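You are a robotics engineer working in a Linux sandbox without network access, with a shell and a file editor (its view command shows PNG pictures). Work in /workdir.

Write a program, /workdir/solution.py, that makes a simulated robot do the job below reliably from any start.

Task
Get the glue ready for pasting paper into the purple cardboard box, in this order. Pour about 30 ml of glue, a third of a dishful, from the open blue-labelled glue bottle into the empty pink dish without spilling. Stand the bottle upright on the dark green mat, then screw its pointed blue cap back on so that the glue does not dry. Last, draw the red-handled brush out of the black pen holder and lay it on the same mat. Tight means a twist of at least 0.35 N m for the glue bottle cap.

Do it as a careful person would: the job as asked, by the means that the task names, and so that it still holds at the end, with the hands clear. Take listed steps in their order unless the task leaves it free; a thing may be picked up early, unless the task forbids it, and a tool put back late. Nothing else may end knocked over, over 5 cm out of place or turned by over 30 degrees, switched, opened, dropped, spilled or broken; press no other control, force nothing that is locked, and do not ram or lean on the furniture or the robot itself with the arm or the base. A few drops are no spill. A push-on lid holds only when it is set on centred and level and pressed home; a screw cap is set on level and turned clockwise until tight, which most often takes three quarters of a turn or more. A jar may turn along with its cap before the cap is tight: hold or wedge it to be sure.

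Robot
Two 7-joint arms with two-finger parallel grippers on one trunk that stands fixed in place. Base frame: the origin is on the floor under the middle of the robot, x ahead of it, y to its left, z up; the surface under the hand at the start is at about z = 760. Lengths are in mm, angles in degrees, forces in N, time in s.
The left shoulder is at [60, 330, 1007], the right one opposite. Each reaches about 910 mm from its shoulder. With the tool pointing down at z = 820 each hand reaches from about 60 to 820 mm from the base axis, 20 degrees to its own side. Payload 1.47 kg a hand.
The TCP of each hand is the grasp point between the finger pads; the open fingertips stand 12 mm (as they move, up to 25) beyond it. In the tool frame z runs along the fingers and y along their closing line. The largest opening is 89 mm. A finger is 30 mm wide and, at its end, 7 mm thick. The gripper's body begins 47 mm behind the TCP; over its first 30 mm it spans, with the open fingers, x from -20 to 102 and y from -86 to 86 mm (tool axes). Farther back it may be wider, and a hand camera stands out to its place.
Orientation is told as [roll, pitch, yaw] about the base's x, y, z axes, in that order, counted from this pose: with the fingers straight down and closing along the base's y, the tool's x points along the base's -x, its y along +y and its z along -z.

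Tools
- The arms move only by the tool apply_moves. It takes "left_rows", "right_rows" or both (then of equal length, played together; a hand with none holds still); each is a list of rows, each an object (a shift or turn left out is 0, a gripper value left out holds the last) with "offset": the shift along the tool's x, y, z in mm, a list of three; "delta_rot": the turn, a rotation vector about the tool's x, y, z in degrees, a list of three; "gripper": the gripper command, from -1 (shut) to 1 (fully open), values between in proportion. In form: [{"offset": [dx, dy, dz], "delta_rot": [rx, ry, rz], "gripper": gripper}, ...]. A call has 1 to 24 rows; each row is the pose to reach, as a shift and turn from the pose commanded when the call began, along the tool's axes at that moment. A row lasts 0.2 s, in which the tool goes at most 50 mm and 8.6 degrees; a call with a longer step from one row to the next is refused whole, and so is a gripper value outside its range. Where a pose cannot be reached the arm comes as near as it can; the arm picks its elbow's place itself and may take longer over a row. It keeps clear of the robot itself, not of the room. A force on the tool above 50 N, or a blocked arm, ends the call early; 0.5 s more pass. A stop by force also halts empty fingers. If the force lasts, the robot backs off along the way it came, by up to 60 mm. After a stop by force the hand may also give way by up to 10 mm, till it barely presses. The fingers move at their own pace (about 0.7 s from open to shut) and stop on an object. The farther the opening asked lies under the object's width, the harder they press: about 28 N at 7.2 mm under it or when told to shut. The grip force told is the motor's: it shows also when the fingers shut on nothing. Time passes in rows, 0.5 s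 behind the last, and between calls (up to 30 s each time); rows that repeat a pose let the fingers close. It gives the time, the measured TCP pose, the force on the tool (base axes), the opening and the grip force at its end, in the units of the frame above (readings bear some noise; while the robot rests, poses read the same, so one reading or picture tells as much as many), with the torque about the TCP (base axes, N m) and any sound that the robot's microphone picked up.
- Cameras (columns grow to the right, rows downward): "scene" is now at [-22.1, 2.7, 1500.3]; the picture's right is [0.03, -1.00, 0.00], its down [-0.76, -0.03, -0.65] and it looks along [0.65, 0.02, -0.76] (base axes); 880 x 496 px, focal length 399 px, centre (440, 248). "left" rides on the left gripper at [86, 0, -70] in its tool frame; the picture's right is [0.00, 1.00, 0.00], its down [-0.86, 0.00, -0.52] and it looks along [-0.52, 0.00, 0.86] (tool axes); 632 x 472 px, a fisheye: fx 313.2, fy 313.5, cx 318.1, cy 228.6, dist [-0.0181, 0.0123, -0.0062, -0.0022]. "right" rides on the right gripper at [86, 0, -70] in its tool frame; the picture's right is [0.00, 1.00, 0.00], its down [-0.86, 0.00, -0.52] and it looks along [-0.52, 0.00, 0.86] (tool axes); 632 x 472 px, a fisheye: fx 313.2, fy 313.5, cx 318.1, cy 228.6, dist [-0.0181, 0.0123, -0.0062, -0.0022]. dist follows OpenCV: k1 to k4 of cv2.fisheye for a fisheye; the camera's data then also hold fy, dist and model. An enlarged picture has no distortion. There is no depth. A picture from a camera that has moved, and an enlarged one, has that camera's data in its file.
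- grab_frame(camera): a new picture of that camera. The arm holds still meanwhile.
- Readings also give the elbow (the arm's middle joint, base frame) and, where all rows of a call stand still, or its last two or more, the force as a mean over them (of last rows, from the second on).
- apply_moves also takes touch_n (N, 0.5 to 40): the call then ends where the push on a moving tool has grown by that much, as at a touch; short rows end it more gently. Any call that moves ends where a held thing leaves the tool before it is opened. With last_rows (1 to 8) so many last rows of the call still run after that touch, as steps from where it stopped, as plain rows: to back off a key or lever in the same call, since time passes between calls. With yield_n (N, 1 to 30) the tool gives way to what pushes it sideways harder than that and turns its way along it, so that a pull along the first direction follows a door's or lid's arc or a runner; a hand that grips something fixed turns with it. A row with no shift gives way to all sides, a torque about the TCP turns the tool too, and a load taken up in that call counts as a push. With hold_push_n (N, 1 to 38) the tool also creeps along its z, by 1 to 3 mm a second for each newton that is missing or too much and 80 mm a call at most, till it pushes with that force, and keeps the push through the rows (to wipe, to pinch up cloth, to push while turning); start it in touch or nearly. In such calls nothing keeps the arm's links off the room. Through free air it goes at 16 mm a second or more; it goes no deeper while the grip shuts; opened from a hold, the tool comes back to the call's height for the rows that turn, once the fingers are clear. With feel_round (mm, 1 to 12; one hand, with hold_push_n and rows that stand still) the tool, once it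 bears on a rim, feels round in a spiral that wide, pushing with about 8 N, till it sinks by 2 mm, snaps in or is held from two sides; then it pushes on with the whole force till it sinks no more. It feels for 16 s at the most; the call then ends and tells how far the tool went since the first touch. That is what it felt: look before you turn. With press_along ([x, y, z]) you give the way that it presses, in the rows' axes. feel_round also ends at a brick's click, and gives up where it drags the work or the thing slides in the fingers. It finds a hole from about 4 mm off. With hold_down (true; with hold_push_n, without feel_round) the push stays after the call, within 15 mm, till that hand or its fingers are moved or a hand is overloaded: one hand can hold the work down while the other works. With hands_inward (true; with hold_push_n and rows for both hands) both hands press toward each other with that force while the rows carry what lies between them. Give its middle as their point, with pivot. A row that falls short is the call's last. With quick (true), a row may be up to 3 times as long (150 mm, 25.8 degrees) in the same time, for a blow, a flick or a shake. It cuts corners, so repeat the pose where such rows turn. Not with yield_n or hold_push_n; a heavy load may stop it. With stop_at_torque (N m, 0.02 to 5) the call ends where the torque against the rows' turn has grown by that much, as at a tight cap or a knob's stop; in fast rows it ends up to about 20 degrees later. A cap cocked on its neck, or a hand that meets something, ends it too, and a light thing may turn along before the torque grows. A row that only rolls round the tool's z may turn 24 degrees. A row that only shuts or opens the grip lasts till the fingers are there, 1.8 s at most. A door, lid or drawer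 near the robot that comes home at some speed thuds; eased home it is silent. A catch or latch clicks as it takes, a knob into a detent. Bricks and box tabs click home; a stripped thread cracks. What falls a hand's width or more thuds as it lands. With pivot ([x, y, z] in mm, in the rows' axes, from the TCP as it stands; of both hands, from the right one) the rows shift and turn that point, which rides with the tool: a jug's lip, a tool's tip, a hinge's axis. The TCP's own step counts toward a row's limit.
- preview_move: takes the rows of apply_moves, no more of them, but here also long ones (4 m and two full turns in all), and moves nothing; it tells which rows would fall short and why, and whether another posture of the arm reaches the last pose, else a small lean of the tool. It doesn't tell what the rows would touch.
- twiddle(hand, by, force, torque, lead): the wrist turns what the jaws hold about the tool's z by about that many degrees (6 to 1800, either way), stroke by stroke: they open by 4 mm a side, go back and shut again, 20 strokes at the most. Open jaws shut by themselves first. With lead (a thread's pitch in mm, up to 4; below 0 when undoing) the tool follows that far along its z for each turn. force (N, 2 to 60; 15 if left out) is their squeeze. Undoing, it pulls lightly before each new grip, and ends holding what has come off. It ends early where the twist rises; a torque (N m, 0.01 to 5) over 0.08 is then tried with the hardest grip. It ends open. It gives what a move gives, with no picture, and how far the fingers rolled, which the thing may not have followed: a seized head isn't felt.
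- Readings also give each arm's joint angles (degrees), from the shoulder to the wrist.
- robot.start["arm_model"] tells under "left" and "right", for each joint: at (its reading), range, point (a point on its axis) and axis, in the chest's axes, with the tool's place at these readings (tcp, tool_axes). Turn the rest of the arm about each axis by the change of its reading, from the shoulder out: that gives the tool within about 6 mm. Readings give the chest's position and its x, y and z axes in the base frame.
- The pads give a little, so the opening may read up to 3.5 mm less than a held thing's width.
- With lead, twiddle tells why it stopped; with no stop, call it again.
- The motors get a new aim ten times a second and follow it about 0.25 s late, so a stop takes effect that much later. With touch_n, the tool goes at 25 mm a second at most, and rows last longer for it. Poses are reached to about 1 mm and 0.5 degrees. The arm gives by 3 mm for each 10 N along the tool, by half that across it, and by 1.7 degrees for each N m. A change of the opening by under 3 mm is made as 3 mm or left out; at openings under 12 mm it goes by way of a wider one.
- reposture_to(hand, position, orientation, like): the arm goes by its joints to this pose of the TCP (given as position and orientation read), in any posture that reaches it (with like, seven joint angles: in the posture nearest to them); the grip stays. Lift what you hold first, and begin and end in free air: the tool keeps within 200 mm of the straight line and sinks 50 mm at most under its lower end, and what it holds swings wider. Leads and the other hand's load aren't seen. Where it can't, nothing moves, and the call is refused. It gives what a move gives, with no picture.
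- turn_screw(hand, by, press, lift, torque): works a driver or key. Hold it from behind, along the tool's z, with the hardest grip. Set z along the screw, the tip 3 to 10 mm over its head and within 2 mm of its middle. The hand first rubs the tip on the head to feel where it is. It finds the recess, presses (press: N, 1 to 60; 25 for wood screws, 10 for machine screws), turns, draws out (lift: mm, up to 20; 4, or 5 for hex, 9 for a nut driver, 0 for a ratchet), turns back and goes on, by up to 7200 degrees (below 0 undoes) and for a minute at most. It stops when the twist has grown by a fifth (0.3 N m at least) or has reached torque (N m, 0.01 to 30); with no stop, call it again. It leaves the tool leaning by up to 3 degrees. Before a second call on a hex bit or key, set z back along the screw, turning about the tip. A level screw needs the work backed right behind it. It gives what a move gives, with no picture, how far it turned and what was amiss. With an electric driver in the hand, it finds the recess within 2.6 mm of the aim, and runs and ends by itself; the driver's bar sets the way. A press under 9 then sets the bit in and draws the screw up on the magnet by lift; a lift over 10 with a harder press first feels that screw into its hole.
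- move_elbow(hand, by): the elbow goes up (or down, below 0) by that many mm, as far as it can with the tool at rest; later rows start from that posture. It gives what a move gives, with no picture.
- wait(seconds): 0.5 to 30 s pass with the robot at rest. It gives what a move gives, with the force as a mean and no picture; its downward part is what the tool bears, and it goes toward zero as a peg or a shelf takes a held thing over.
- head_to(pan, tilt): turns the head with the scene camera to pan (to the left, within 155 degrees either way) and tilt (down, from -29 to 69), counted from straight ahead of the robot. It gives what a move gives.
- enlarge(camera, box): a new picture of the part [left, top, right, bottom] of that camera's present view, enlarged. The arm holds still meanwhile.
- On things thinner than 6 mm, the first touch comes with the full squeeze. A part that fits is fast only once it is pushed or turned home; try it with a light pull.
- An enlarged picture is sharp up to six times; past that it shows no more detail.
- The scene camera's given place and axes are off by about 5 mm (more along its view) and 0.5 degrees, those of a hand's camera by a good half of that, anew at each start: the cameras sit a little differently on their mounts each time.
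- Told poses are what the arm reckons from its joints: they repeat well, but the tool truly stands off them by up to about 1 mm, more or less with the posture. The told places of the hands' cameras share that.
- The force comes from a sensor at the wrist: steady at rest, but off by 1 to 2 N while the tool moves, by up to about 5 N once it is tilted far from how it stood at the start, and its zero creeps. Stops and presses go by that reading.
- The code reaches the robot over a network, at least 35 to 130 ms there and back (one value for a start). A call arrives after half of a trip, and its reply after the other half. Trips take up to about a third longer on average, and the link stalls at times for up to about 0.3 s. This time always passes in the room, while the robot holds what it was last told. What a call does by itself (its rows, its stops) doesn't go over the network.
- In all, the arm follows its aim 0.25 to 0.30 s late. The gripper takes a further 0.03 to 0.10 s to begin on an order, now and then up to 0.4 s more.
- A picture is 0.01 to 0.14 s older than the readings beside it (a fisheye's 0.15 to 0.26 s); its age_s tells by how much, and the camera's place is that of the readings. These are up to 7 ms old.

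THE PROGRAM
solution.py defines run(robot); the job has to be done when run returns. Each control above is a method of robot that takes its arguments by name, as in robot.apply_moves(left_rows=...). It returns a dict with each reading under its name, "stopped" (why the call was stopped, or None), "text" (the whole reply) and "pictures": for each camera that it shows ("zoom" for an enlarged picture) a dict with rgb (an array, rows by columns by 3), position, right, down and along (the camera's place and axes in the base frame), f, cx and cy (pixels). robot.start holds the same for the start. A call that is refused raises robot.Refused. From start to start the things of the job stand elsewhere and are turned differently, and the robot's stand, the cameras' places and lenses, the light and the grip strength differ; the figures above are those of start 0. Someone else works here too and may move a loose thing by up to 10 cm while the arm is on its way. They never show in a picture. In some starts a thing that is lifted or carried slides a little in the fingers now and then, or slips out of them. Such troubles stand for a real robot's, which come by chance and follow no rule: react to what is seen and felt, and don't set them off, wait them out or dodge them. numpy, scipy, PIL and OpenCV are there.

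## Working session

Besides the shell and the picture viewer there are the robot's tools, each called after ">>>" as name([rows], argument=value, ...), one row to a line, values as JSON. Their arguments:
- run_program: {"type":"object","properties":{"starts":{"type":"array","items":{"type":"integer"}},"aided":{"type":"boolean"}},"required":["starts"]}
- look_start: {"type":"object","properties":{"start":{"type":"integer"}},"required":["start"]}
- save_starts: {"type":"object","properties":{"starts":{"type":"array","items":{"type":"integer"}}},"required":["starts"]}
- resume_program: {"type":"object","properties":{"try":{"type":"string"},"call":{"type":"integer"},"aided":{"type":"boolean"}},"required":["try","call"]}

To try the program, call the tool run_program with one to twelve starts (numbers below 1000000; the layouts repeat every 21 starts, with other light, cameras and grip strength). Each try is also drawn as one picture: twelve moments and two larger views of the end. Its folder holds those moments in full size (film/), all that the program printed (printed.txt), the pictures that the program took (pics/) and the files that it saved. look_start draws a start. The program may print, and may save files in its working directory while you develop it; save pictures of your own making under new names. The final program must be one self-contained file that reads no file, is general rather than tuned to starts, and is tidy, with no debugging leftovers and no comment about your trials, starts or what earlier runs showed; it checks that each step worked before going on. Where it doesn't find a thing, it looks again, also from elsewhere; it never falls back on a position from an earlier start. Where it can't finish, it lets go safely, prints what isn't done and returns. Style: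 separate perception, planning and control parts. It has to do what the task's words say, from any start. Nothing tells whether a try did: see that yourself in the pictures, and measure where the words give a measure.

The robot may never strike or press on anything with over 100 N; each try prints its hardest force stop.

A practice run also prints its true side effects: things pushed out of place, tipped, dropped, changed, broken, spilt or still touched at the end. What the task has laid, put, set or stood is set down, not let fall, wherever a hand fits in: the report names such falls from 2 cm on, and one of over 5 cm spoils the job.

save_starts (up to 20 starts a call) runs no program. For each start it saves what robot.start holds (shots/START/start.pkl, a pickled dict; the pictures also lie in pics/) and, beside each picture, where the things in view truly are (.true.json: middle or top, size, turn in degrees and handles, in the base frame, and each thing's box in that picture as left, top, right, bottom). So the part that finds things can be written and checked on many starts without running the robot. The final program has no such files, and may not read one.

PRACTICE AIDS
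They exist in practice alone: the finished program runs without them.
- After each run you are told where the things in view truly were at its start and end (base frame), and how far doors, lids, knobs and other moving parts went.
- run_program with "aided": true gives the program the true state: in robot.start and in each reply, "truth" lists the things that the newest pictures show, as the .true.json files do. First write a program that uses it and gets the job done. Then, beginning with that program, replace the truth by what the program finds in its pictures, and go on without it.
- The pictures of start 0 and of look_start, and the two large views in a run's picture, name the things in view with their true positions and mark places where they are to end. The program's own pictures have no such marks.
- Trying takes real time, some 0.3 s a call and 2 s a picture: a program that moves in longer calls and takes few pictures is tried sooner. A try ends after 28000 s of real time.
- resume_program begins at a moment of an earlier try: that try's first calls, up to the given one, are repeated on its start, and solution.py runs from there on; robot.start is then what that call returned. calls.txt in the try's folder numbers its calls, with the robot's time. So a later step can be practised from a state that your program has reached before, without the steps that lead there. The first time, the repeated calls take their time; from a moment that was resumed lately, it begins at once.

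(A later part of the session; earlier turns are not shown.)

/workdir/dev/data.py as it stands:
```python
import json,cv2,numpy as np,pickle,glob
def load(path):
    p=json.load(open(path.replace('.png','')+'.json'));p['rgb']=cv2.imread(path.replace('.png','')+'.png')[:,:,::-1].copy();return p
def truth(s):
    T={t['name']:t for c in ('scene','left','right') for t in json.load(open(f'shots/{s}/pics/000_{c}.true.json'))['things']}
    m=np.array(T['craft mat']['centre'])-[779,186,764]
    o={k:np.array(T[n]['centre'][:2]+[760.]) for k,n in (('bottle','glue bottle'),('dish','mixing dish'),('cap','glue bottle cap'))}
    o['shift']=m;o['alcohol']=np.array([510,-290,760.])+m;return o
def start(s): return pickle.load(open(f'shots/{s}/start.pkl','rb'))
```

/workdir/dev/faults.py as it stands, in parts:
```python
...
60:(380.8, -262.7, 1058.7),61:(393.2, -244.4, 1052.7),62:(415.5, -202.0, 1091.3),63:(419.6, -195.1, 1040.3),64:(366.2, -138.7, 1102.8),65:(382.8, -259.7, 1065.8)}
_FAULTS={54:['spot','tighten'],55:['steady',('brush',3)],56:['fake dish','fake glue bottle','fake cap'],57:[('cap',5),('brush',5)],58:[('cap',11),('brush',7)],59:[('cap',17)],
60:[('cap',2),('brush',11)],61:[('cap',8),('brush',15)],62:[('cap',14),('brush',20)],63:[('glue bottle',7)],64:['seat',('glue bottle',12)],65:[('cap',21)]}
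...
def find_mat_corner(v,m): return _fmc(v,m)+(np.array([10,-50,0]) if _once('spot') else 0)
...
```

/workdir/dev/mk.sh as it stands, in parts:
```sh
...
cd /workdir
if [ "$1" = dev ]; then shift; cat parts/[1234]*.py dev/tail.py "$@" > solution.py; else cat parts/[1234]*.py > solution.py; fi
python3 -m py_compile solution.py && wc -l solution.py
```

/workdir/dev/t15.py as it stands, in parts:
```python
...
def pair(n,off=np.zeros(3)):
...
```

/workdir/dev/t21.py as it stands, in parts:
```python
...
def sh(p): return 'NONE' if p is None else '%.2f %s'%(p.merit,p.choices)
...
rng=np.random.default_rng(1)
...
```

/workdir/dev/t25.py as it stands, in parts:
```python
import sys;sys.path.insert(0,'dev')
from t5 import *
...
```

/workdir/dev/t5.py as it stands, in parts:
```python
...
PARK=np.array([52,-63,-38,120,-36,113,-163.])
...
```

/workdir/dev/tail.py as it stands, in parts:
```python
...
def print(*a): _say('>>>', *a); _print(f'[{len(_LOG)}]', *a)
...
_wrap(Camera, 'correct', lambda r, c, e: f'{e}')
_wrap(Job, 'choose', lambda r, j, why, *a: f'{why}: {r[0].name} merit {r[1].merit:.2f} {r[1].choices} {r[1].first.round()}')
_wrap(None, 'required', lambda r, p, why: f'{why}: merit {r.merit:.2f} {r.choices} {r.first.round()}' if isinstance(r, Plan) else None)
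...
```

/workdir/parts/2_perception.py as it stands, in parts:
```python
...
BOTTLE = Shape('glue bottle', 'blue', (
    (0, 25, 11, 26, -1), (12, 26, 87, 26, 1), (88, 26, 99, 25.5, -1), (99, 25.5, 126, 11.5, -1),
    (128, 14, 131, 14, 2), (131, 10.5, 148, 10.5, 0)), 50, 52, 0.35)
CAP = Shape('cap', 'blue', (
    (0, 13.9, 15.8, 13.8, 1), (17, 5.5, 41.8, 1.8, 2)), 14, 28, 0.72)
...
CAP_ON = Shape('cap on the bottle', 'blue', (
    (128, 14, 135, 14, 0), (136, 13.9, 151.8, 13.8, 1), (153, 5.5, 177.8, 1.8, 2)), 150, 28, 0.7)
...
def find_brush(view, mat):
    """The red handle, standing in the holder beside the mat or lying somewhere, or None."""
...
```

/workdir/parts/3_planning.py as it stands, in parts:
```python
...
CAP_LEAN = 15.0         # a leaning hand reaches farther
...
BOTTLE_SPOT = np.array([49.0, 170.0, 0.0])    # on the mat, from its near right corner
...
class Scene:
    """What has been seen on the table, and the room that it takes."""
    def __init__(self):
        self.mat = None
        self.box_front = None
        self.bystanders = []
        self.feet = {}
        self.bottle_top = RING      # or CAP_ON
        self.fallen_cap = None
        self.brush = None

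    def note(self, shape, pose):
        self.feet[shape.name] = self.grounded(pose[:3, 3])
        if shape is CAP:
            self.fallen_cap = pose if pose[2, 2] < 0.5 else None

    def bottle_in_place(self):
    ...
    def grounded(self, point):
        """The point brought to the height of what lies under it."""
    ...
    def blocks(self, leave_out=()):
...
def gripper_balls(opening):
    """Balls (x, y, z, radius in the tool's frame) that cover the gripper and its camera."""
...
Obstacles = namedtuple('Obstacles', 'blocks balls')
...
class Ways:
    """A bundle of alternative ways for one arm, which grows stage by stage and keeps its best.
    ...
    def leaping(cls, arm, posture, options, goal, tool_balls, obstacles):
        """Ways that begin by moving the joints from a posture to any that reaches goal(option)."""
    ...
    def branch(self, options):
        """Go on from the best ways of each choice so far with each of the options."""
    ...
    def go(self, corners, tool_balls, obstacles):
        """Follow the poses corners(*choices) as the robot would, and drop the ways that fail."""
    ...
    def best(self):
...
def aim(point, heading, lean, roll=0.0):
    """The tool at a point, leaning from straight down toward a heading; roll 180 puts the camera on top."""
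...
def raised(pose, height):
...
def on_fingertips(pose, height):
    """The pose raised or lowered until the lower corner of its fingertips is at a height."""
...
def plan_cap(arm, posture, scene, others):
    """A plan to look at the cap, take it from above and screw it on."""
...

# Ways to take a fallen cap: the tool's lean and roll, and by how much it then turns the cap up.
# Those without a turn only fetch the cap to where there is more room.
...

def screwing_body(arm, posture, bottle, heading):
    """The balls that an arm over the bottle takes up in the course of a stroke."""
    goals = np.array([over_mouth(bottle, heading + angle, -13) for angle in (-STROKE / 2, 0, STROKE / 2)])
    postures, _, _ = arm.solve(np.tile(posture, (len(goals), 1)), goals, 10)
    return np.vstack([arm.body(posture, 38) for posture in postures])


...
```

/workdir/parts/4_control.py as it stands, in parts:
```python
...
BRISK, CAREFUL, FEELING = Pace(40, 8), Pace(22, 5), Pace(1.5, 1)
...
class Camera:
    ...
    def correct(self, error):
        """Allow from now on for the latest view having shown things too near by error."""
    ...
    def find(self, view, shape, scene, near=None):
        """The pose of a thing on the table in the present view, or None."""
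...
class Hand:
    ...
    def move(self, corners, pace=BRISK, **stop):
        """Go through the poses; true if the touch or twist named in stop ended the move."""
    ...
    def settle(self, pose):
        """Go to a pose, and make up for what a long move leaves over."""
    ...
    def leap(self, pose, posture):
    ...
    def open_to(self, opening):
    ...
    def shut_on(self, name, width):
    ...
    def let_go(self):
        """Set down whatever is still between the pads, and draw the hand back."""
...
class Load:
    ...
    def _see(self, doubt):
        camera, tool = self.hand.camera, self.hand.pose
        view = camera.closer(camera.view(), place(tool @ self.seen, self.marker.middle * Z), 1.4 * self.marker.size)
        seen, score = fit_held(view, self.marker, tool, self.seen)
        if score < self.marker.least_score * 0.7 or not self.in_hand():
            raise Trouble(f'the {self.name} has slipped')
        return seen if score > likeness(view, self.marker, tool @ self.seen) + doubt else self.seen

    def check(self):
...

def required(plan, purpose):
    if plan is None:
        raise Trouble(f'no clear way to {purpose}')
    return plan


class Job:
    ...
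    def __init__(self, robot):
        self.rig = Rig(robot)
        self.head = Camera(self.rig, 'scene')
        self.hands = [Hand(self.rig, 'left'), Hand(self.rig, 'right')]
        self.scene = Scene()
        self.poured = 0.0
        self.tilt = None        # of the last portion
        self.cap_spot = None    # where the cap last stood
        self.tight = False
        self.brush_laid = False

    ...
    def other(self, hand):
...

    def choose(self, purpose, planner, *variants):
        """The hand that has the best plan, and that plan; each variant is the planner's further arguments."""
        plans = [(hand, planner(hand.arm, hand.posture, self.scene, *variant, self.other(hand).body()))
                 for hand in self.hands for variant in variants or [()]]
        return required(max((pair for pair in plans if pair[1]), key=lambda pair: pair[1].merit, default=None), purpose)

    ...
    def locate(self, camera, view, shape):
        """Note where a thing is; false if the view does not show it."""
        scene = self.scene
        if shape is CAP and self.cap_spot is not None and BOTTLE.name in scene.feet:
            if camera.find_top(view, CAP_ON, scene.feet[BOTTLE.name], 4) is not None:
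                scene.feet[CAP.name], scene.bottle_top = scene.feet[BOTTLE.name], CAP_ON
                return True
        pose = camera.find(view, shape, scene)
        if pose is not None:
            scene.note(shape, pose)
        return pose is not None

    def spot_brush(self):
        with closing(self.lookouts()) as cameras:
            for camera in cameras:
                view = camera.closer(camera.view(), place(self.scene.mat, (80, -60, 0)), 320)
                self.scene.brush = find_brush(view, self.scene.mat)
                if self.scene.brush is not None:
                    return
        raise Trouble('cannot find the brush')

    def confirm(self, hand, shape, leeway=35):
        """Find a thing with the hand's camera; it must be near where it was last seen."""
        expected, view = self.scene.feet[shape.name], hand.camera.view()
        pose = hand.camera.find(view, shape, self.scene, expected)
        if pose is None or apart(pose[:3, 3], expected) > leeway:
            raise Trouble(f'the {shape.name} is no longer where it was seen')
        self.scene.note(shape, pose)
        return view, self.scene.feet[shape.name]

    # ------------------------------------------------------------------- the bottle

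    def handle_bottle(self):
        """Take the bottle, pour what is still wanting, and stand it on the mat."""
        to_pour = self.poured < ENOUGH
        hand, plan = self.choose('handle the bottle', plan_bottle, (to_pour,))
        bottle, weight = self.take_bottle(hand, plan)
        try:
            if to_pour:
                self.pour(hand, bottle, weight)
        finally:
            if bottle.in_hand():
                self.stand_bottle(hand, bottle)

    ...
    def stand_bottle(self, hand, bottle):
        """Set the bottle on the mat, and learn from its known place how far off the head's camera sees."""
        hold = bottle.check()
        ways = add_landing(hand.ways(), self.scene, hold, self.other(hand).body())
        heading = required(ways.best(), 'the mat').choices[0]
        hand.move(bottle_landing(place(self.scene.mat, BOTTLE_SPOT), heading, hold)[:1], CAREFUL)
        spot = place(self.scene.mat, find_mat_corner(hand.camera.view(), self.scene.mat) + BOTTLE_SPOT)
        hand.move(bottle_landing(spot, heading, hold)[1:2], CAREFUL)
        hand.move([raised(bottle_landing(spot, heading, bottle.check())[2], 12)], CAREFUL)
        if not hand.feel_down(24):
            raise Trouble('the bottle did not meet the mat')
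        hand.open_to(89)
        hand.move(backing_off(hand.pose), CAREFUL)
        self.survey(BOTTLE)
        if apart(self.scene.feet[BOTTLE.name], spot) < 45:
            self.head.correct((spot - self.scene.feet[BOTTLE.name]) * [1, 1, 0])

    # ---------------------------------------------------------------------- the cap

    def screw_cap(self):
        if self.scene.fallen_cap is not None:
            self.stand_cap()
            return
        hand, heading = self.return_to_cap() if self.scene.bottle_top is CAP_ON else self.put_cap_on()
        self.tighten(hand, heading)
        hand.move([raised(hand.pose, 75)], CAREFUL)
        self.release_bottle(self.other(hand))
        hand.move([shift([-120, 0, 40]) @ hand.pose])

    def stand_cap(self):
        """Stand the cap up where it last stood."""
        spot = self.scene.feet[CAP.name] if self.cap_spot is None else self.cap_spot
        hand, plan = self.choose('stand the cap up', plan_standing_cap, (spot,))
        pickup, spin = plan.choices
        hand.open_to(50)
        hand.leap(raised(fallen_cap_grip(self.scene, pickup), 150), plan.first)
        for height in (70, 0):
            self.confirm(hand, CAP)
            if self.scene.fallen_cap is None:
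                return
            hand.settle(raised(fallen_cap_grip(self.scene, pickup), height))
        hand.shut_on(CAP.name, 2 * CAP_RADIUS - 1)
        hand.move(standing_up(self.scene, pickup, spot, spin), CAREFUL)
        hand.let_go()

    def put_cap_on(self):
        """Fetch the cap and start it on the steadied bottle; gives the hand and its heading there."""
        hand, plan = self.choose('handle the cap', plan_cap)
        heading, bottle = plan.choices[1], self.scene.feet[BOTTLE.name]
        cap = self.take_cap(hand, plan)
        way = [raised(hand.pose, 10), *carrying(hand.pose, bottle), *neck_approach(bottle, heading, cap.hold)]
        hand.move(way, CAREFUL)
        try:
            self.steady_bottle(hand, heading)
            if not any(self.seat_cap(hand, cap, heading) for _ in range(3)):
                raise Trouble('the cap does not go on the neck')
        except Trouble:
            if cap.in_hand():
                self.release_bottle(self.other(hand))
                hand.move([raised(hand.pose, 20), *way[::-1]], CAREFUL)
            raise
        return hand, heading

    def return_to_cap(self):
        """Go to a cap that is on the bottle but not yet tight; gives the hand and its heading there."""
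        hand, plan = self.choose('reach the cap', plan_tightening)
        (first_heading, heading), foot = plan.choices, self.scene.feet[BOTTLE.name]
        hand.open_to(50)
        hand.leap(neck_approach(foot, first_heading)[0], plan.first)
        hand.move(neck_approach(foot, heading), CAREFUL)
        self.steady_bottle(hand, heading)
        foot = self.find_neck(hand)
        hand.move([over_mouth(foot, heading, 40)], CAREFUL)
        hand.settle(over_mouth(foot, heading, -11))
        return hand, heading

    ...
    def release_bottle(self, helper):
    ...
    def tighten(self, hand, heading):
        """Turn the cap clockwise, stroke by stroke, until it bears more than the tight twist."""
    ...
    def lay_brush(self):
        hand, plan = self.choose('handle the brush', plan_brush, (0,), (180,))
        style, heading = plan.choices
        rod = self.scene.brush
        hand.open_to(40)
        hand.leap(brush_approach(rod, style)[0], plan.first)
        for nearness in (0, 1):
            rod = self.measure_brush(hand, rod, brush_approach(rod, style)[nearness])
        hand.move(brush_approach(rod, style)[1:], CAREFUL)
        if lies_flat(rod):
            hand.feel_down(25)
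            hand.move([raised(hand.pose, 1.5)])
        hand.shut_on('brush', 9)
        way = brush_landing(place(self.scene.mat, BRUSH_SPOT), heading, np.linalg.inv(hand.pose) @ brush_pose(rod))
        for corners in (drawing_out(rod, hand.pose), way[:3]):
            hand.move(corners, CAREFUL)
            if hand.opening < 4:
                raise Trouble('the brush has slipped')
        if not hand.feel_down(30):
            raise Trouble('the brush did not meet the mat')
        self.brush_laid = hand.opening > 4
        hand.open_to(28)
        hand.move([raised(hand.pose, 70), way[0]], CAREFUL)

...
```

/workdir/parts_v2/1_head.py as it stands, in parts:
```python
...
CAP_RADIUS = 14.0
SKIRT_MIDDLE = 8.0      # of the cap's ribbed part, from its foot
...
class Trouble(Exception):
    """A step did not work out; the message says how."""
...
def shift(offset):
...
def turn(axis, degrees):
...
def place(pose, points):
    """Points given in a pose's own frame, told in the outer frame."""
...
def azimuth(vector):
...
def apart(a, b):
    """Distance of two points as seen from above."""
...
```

```bash
cd /workdir && rm -rf parts_v3 && cp -r parts parts_v3 && python3 - <<'EOF'
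import re
p='parts/3_planning.py'; s=open(p).read()
def rep(a,b,n=1):
    global s
    assert s.count(a)>=1,a
    if n==1: assert s.count(a)==1,a
    s=s.replace(a,b)
rep("""        self.fallen_cap = None
        self.brush = None

    def note(self, shape, pose):
        self.feet[shape.name] = self.grounded(pose[:3, 3])
        if shape is CAP:
            self.fallen_cap = pose if pose[2, 2] < 0.5 else None
""","""        self.cap = None             # its pose, while it is loose
        self.brush = None

    def note(self, shape, pose):
        self.feet[shape.name] = self.grounded(pose[:3, 3])
        if shape is CAP:
            self.cap = pose

    def cap_is_fallen(self):
        return self.cap is not None and self.cap[2, 2] < 0.5
""")
a=s.index("# Ways to take a fallen cap"); b=s.index("def screwing_body")
s=s[:a]+'''# Ways to take a stray cap: the tool's heading from the nozzle's side, its lean and roll, and by how
# much it then turns the cap up. Those without a turn only fetch the cap to where there is more room.
Pickup = namedtuple('Pickup', 'heading lean roll righting')
FALLEN_PICKUPS = (Pickup(0, 32, 0, 90), Pickup(0, 56, 180, 90), Pickup(0, 0, 0, 0), Pickup(0, 0, 180, 0))
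UPRIGHT_PICKUPS = tuple(Pickup(heading, CAP_LEAN, 180, 0) for heading in range(-180, 180, 20))


def stray_cap_grip(scene, pickup):
    """The pose that takes a stray cap by its skirt."""
    skirt, heading = place(scene.cap, SKIRT_MIDDLE * Z), azimuth(-scene.cap[:3, 2]) + pickup.heading
    grip = aim(skirt, heading, pickup.lean, pickup.roll) @ shift(-14 * Z)
    return on_fingertips(grip, scene.feet[CAP.name][2] + 2.5)


def fetching(scene, pickup, spot, spin):
    """Poses that lift the stray cap, turn it toward upright and bring it to a spot."""
    grip, skirt = stray_cap_grip(scene, pickup), place(scene.cap, SKIRT_MIDDLE * Z)

    def on_the_way(part, height):
        turned = turn(Z, part * spin) @ turn(np.cross(scene.cap[:3, 2], Z) + 1e-6 * X, part * pickup.righting)
        return on_fingertips(shift(skirt + part * (spot - skirt)) @ turned @ shift(-skirt) @ grip, spot[2] + height)

    return [raised(grip, 55), on_the_way(0.5, 60), on_the_way(1, 55), on_the_way(1, 12)]


def plan_fetching_cap(arm, posture, scene, spot, others):
    """A plan to take a cap that has fallen over or stands too close to something, and stand it on a spot."""
    balls, around = gripper_balls(50), Obstacles(scene.blocks([CAP.name]), others)
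    ways = Ways.leaping(arm, posture, FALLEN_PICKUPS if scene.cap_is_fallen() else UPRIGHT_PICKUPS,
                        lambda pickup: raised(stray_cap_grip(scene, pickup), 150), balls, around)
    ways.travel += [0 if pickup.righting else 2500 for pickup, in ways.choices]
    ways.go(lambda pickup: [raised(stray_cap_grip(scene, pickup), 5)], balls, around)
    ways.branch(range(-210, 211, 30))
    return ways.go(lambda pickup, spin: fetching(scene, pickup, spot, spin), balls, around).best()


'''+s[b:]
open(p,'w').write(s)

p='parts/4_control.py'; s=open(p).read()
rep('''def required(plan, purpose):''','''class Memory:
    """Close looks at things, each of which overrules the look from afar for as long as that shows no change."""

    def __init__(self):
        self.afar, self.close = {}, {}

    def weigh(self, name, point, sighting):
        """What to go by, now that a sighting from afar has put a thing at a point."""
        if name not in self.afar or apart(self.afar[name], point) > 5:
            self.afar[name], self.close[name] = point, sighting
        return self.close[name]


def required(plan, purpose):''')
rep('''        self.scene = Scene()
        self.poured = 0.0''','''        self.scene = Scene()
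        self.memory = Memory()
        self.poured = 0.0''')
rep('''    def choose(self, purpose, planner, *variants):
        """The hand that has the best plan, and that plan; each variant is the planner's further arguments."""
''','''    def choose(self, planner, *variants):
        """The hand that has the best plan and that plan, or None; each variant is the planner's further arguments."""
''')
rep('''        return required(max((pair for pair in plans if pair[1]), key=lambda pair: pair[1].merit, default=None), purpose)''',
'''        return max((pair for pair in plans if pair[1]), key=lambda pair: pair[1].merit, default=None)''')
rep('''            scene.note(shape, pose)
        return pose is not None''','''            scene.note(shape, self.memory.weigh(shape.name, pose[:3, 3], pose))
        return pose is not None''')
rep('''                self.scene.brush = find_brush(view, self.scene.mat)
                if self.scene.brush is not None:
                    return''','''                rod = find_brush(view, self.scene.mat)
                if rod is not None:
                    self.scene.brush = self.memory.weigh('brush', rod.end, rod)
                    return''')
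a=s.index("    def confirm("); b=s.index("    # ------------------------------------------------------------------- the bottle")
s=s[:a]+'''    def confirm(self, hand, shape, leeway=35):
        """Find a thing with the hand's camera; it must be about as it was last seen."""
        scene, view = self.scene, hand.camera.view()
        expected, fallen = scene.feet[shape.name], scene.cap_is_fallen()
        pose = hand.camera.find(view, shape, scene, expected)
        if pose is not None:
            self.memory.close[shape.name] = pose
            scene.note(shape, pose)
        if pose is None or apart(pose[:3, 3], expected) > leeway or scene.cap_is_fallen() != fallen:
            raise Trouble(f'the {shape.name} is no longer as it was seen')
        return view, scene.feet[shape.name]

'''+s[b:]
rep("self.choose('handle the bottle', plan_bottle, (to_pour,))","required(self.choose(plan_bottle, (to_pour,)), 'handle the bottle')")
rep('''        spot = place(self.scene.mat, find_mat_corner(hand.camera.view(), self.scene.mat) + BOTTLE_SPOT)
''','''        corner = find_mat_corner(hand.camera.view(), self.scene.mat)
        spot = place(self.scene.mat, corner + BOTTLE_SPOT)
''')
rep('''        if apart(self.scene.feet[BOTTLE.name], spot) < 45:
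            self.head.correct((spot - self.scene.feet[BOTTLE.name]) * [1, 1, 0])
''','''        error = (spot - self.scene.feet[BOTTLE.name]) * [1, 1, 0]
        self.head.correct(error if apart(error, corner) < 20 else corner)
''')
a=s.index("    def screw_cap("); b=s.index("        heading, bottle = plan.choices[1], self.scene.feet[BOTTLE.name]")
s=s[:a]+'''    def screw_cap(self):
        if self.scene.bottle_top is CAP_ON:
            hand, heading = self.return_to_cap()
        elif not self.scene.cap_is_fallen() and (choice := self.choose(plan_cap)):
            hand, heading = self.put_cap_on(*choice)
        else:
            self.fetch_cap()
            return
        self.tighten(hand, heading)
        hand.move([raised(hand.pose, 75)], CAREFUL)
        self.release_bottle(self.other(hand))
        hand.move([shift([-120, 0, 40]) @ hand.pose])

    def fetch_cap(self):
        """Stand a stray cap up where it last stood."""
        spot = self.scene.feet[CAP.name] if self.cap_spot is None else self.cap_spot
        hand, plan = required(self.choose(plan_fetching_cap, (spot,)), 'fetch the cap')
        pickup, spin = plan.choices
        hand.open_to(50)
        hand.leap(raised(stray_cap_grip(self.scene, pickup), 150), plan.first)
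        for height in (70, 0):
            self.confirm(hand, CAP)
            hand.settle(raised(stray_cap_grip(self.scene, pickup), height))
        hand.shut_on(CAP.name, 2 * CAP_RADIUS - 1)
        hand.move(fetching(self.scene, pickup, spot, spin), CAREFUL)
        hand.let_go()

    def put_cap_on(self, hand, plan):
        """Take the cap and start it on the steadied bottle; gives the hand and its heading there."""
'''+s[b:]
rep("self.choose('reach the cap', plan_tightening)","required(self.choose(plan_tightening), 'reach the cap')")
rep("self.choose('handle the brush', plan_brush, (0,), (180,))","required(self.choose(plan_brush, (0,), (180,)), 'handle the brush')")
rep('''                return seen
        raise Trouble('the brush is no longer where it was seen')''','''                self.memory.close['brush'] = seen
                return seen
        raise Trouble('the brush is no longer where it was seen')''')
open(p,'w').write(s)

p='dev/tail.py'; s=open(p).read()
rep("""lambda r, j, why, *a: f'{why}: {r[0].name} merit {r[1].merit:.2f} {r[1].choices} {r[1].first.round()}')""","""lambda r, j, why, *a: r and f'{why.__name__}: {r[0].name} merit {r[1].merit:.2f} {r[1].choices} {r[1].first.round()}')""")
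open(p,'w').write(s)
EOF
grep -n "fallen_cap\|standing_up\|PICKUPS\|plan_standing" parts/* dev/t21.py dev/t25.py; cat dev/t21.py; cat dev/sum.py; cat dev/mk.sh
```

```text
parts/2_perception.py:175:def fallen_cap(point, heading, tilt):
parts/2_perception.py:181:def fit_fallen_cap(view, point):
parts/2_perception.py:185:            return fallen_cap(point + np.append(change[:2], 0), heading + 3 * change[2], tilt)
parts/2_perception.py:191:                     key=lambda guess: -likeness(view, CAP, fallen_cap(point, *guess)))
parts/2_perception.py:200:    return max(upright, fit_fallen_cap(view, upright.pose[:3, 3]), key=lambda sighting: sighting.score)
parts/3_planning.py:457:FALLEN_PICKUPS = (Pickup(0, 32, 0, 90), Pickup(0, 56, 180, 90), Pickup(0, 0, 0, 0), Pickup(0, 0, 180, 0))
parts/3_planning.py:458:UPRIGHT_PICKUPS = tuple(Pickup(heading, CAP_LEAN, 180, 0) for heading in range(-180, 180, 20))
parts/3_planning.py:482:    ways = Ways.leaping(arm, posture, FALLEN_PICKUPS if scene.cap_is_fallen() else UPRIGHT_PICKUPS,
dev/t21.py:23:            p=S.grounded(p);h=rng.uniform(-180,180);S.note(CAP,fallen_cap(p,h,115))
dev/t21.py:24:            print(s,p-T['shift'],round(h),'db %.0f dd %.0f'%(apart(p,b),apart(p,T['dish'])),*[n[0]+' '+sh(plan_standing_cap(A[n],PARK,S,T['cap'],O[n])) for n in A],flush=True)
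import sys;sys.path.insert(0,'dev')
from t5 import *
def sh(p): return 'NONE' if p is None else '%.2f %s'%(p.merit,p.choices)
mode=sys.argv[1]
rng=np.random.default_rng(1)
for s in map(int,sys.argv[2:]):
    S,A,T=setup(s);S.mat[:2,3]=T['shift'][:2]+[626,-35];S.feet[BOTTLE.name]=b=place(S.mat,BOTTLE_SPOT)
    O={'left':A['right'].body(PARK,89),'right':A['left'].body(PARK,89)}
    if mode=='main':
        p=plan_cap(A['left'],PARK,S,O['left']);o=f'{s} {T["shift"][:2]} cap {sh(p)}'
        if p:
            h=p.choices[-1];L=A['left'];q=L.solve(np.array([p.last]),neck_approach(b,h)[1][None],10)[0][0]
            o+=' steady '+sh(plan_steadying(A['right'],PARK,S,L.body(q,28),screwing_body(L,q,b,h)))
        S.bottle_top=CAP_ON;o+=' tight '+sh(plan_tightening(A['left'],PARK,S,O['left']))
        d=np.array([0,.5,-.866]);S.brush=Rod(np.array([816,-207,851])+T['shift']-99*d,d,120)
        for roll in (0,180): o+=' brush '+sh(plan_brush(A['right'],PARK,S,roll,O['right']))
        print(o,flush=True)
    if mode=='fallen':
        for k in range(8):
            while 1:
                p=T['cap']+(b-T['cap'])*rng.uniform(0,1)+np.append(rng.normal(0,60,2),0)
                if apart(p,b)>50 and apart(p,T['dish'])>60: break
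            p=S.grounded(p);h=rng.uniform(-180,180);S.note(CAP,fallen_cap(p,h,115))
            print(s,p-T['shift'],round(h),'db %.0f dd %.0f'%(apart(p,b),apart(p,T['dish'])),*[n[0]+' '+sh(plan_standing_cap(A[n],PARK,S,T['cap'],O[n])) for n in A],flush=True)
    if mode=='lying':
        S.bottle_top=CAP_ON
        for k in range(6):
            p=place(S.mat,(rng.uniform(-120,60),rng.uniform(-60,60),3));h=rng.uniform(-70,90);d=turn(Z,h)[:3,0];S.brush=Rod(p,d,120)
            print(s,place(np.linalg.inv(S.mat),p),round(h),*[n[0]+' '+sh(plan_brush(A[n],PARK,S,r,O[n])) for n in A for r in (0,180)],flush=True)
import sys,re,glob
for r in sorted(glob.glob(f'runs/{sys.argv[1]}_start*'),key=lambda r:int(r.split('start')[1])):
    L=open(r+'/dev.txt').read().split('\n');o=r[5:]
    for l in L:
        if m:=re.search(r'weight (\S+)',l): o+=f' W{m[1]}'
        if m:=re.search(r'glue_in_dish (\S+)',l):
            if float(m[1]): o+=f' {float(m[1]):.0f}'
        if m:=re.search(r'_tilt -> (\S+)',l): o+=f' |{m[1]}'
        if m:=re.search(r'merit (\S+)',l): o+=f' m{m[1]}'
        if m:=re.search(r'correct (\[.*\])',l): o+=' c'+re.sub(r'\s+',',',m[1])
        if 'sank and' in l: o+=' FR'
        if m:=re.search(r'seat_cap (\S+)',l): o+=' seat'+m[1][0]
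        if m:=re.search(r'tighten .*, (\S+)\] \(\[',l): o+=' T'+m[1]
        if m:=re.search(r'find (\w+) ([a-z ]*) None',l): o+=f' NO({m[1][0]},{m[2]})'
        if m:=re.search(r'(\[\d+\]) >>> (.*)',l): o+=f' <{m[1]}{m[2][:60]}>'
    print(o)
#!/bin/bash
# mk.sh            -> clean program;  mk.sh dev [extra files] -> with logging tail
cd /workdir
if [ "$1" = dev ]; then shift; cat parts/[1234]*.py dev/tail.py "$@" > solution.py; else cat parts/[1234]*.py > solution.py; fi
python3 -m py_compile solution.py && wc -l solution.py
```

```bash
cd /workdir && dev/mk.sh && sed -i 's/plan_standing_cap/plan_fetching_cap/' dev/t21.py && cat >> dev/t21.py <<'EOF'
    if mode=='upright':
        for k in range(10):
            while 1:
                p=b+np.append(rng.normal(0,70,2),0)-[60,20,0]
                if apart(p,b)>50 and apart(p,T['dish'])>60: break
            p=S.grounded(p);S.note(CAP,shift(p))
            print(s,p-b,'db %.0f'%(apart(p,b)),*[n[0]+' '+sh(plan_cap(A[n],PARK,S,O[n]))[:4]+' '+sh(plan_fetching_cap(A[n],PARK,S,T['cap'],O[n]))[:4] for n in A],flush=True)
EOF
head -20 dev/t5.py; timeout 550 python3 dev/t21.py upright 2 7
```

```text
1712 solution.py
import sys,time;sys.path.insert(0,'dev')
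from data import *
exec(''.join(open(f).read() for f in sorted(glob.glob('parts/[123]*.py'))))
np.set_printoptions(precision=0,suppress=True,linewidth=200)
PARK=np.array([52,-63,-38,120,-36,113,-163.])
def setup(s):
    T=truth(s);st=start(s);sc=load(f'ov/{s}/scene');v=View(sc,colour_gains(sc));S=Scene()
    S.mat=find_mat(v);S.box_front=find_box_front(v);S.bystanders=[c.pose[:3,3] for c in candidates(v,BYSTANDER) if c.score>.1 and (c.pose[1,3]<S.mat[1,3] or c.pose[0,3]<S.mat[0,3]-25)]
    S.feet={BOTTLE.name:T['bottle'],DISH.name:T['dish'],CAP.name:T['cap']}
    chest=shift(st['chest position']);chest[:3,:3]=np.array(st['chest axes']).T
    return S,{h:Arm(st['arm_model'][h],chest) for h in('left','right')},T
if __name__=='__main__':
  for s in map(int,sys.argv[1:]):
    S,A,T=setup(s);print(s,S.mat[:2,3]-T['shift'][:2],round(azimuth(S.mat[:,0]),1),(S.box_front-T['shift'][:2]).ravel(),len(S.bystanders),min(round(apart(b,T['alcohol'])) for b in S.bystanders),'bottle',T['bottle'][:2],'dish',T['dish'][:2])
    for h,o in(('left','right'),('right','left')):
        t=time.time();oth=A[o].body(PARK,89)
        w=ways_to_bottle(A[h],PARK,S,oth);n1=len(w.choices);add_pour(w,S,NOMINAL_HOLD,oth);n2=len(w.choices);add_landing(w,S,NOMINAL_HOLD,oth);p=w.best()
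        print('   ',h,n1,n2,len(w.choices),p and '%.2f %.2f %s %s'%(p.merit,w.room[np.argmax(w.merits())],p.first,p.choices),'%.1fs'%(time.time()-t))
2 [-36.  38.   0.] db 52 l NONE NONE r NONE NONE
2 [ -37. -111.    0.] db 117 l 0.32 -0.1 r 0.23 -0.2
2 [-98.  21.  -5.] db 100 l NONE -0.1 r NONE -0.2
2 [-58.  18.  -5.] db 61 l NONE NONE r NONE NONE
2 [-112.  -31.   -5.] db 116 l 0.30 -0.1 r 0.21 -0.2
2 [-94.  22.  -5.] db 96 l NONE -0.1 r NONE -0.2
2 [-57. -40.  -5.] db 70 l NONE -0.6 r NONE -0.7
2 [-115.  -38.   -5.] db 121 l 0.54 -0.1 r 0.20 -0.2
2 [-59. -39.  -5.] db 71 l NONE -0.6 r NONE -0.7
2 [31. 50.  0.] db 59 l NONE NONE r NONE NONE
7 [-250. -152.   -5.] db 293 l 0.33 -0.1 r NONE -0.1
7 [-72. -50.  -5.] db 88 l NONE -0.2 r NONE -0.6
7 [ 88. -98.   0.] db 132 l NONE NONE r NONE NONE
7 [-86. 123.  -5.] db 150 l 0.36 -0.1 r NONE NONE
7 [ -96. -135.   -5.] db 166 l 0.36 -0.1 r NONE -0.2
7 [-146.  -68.   -5.] db 161 l 0.34 -0.1 r NONE -0.2
7 [-65. -86.  -5.] db 108 l -0.0 -0.1 r NONE -0.3
7 [-67. -13.  -5.] db 68 l NONE -0.8 r NONE NONE
7 [-58. -55.  -5.] db 80 l NONE -0.5 r NONE -0.8
7 [-38. -77.   0.] db 86 l NONE -0.4 r NONE -0.6
```

```bash
cd /workdir && python3 - <<'EOF'
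s=open('dev/faults.py').read()
a=s.index('_FAULTS=');b=s.index('_F=[]')
s=s[:a]+"""_FAULTS={54:[('cap',3)],55:[('cap',7)],56:[('cap',9),('brush',4)],57:[('cap',5),('brush',5)],58:[('cap',13),('brush',7)],59:[('cap',15)],
60:[('cap',19)],61:[('cap',23)],62:[('cap',6),('brush',8)],63:[('cap',12)],64:['seat',('glue bottle',12)],65:[('cap',21)]}
"""+s[b:]
open('dev/faults.py','w').write(s)
EOF
dev/mk.sh dev dev/faults.py
```

```text
1826 solution.py
```

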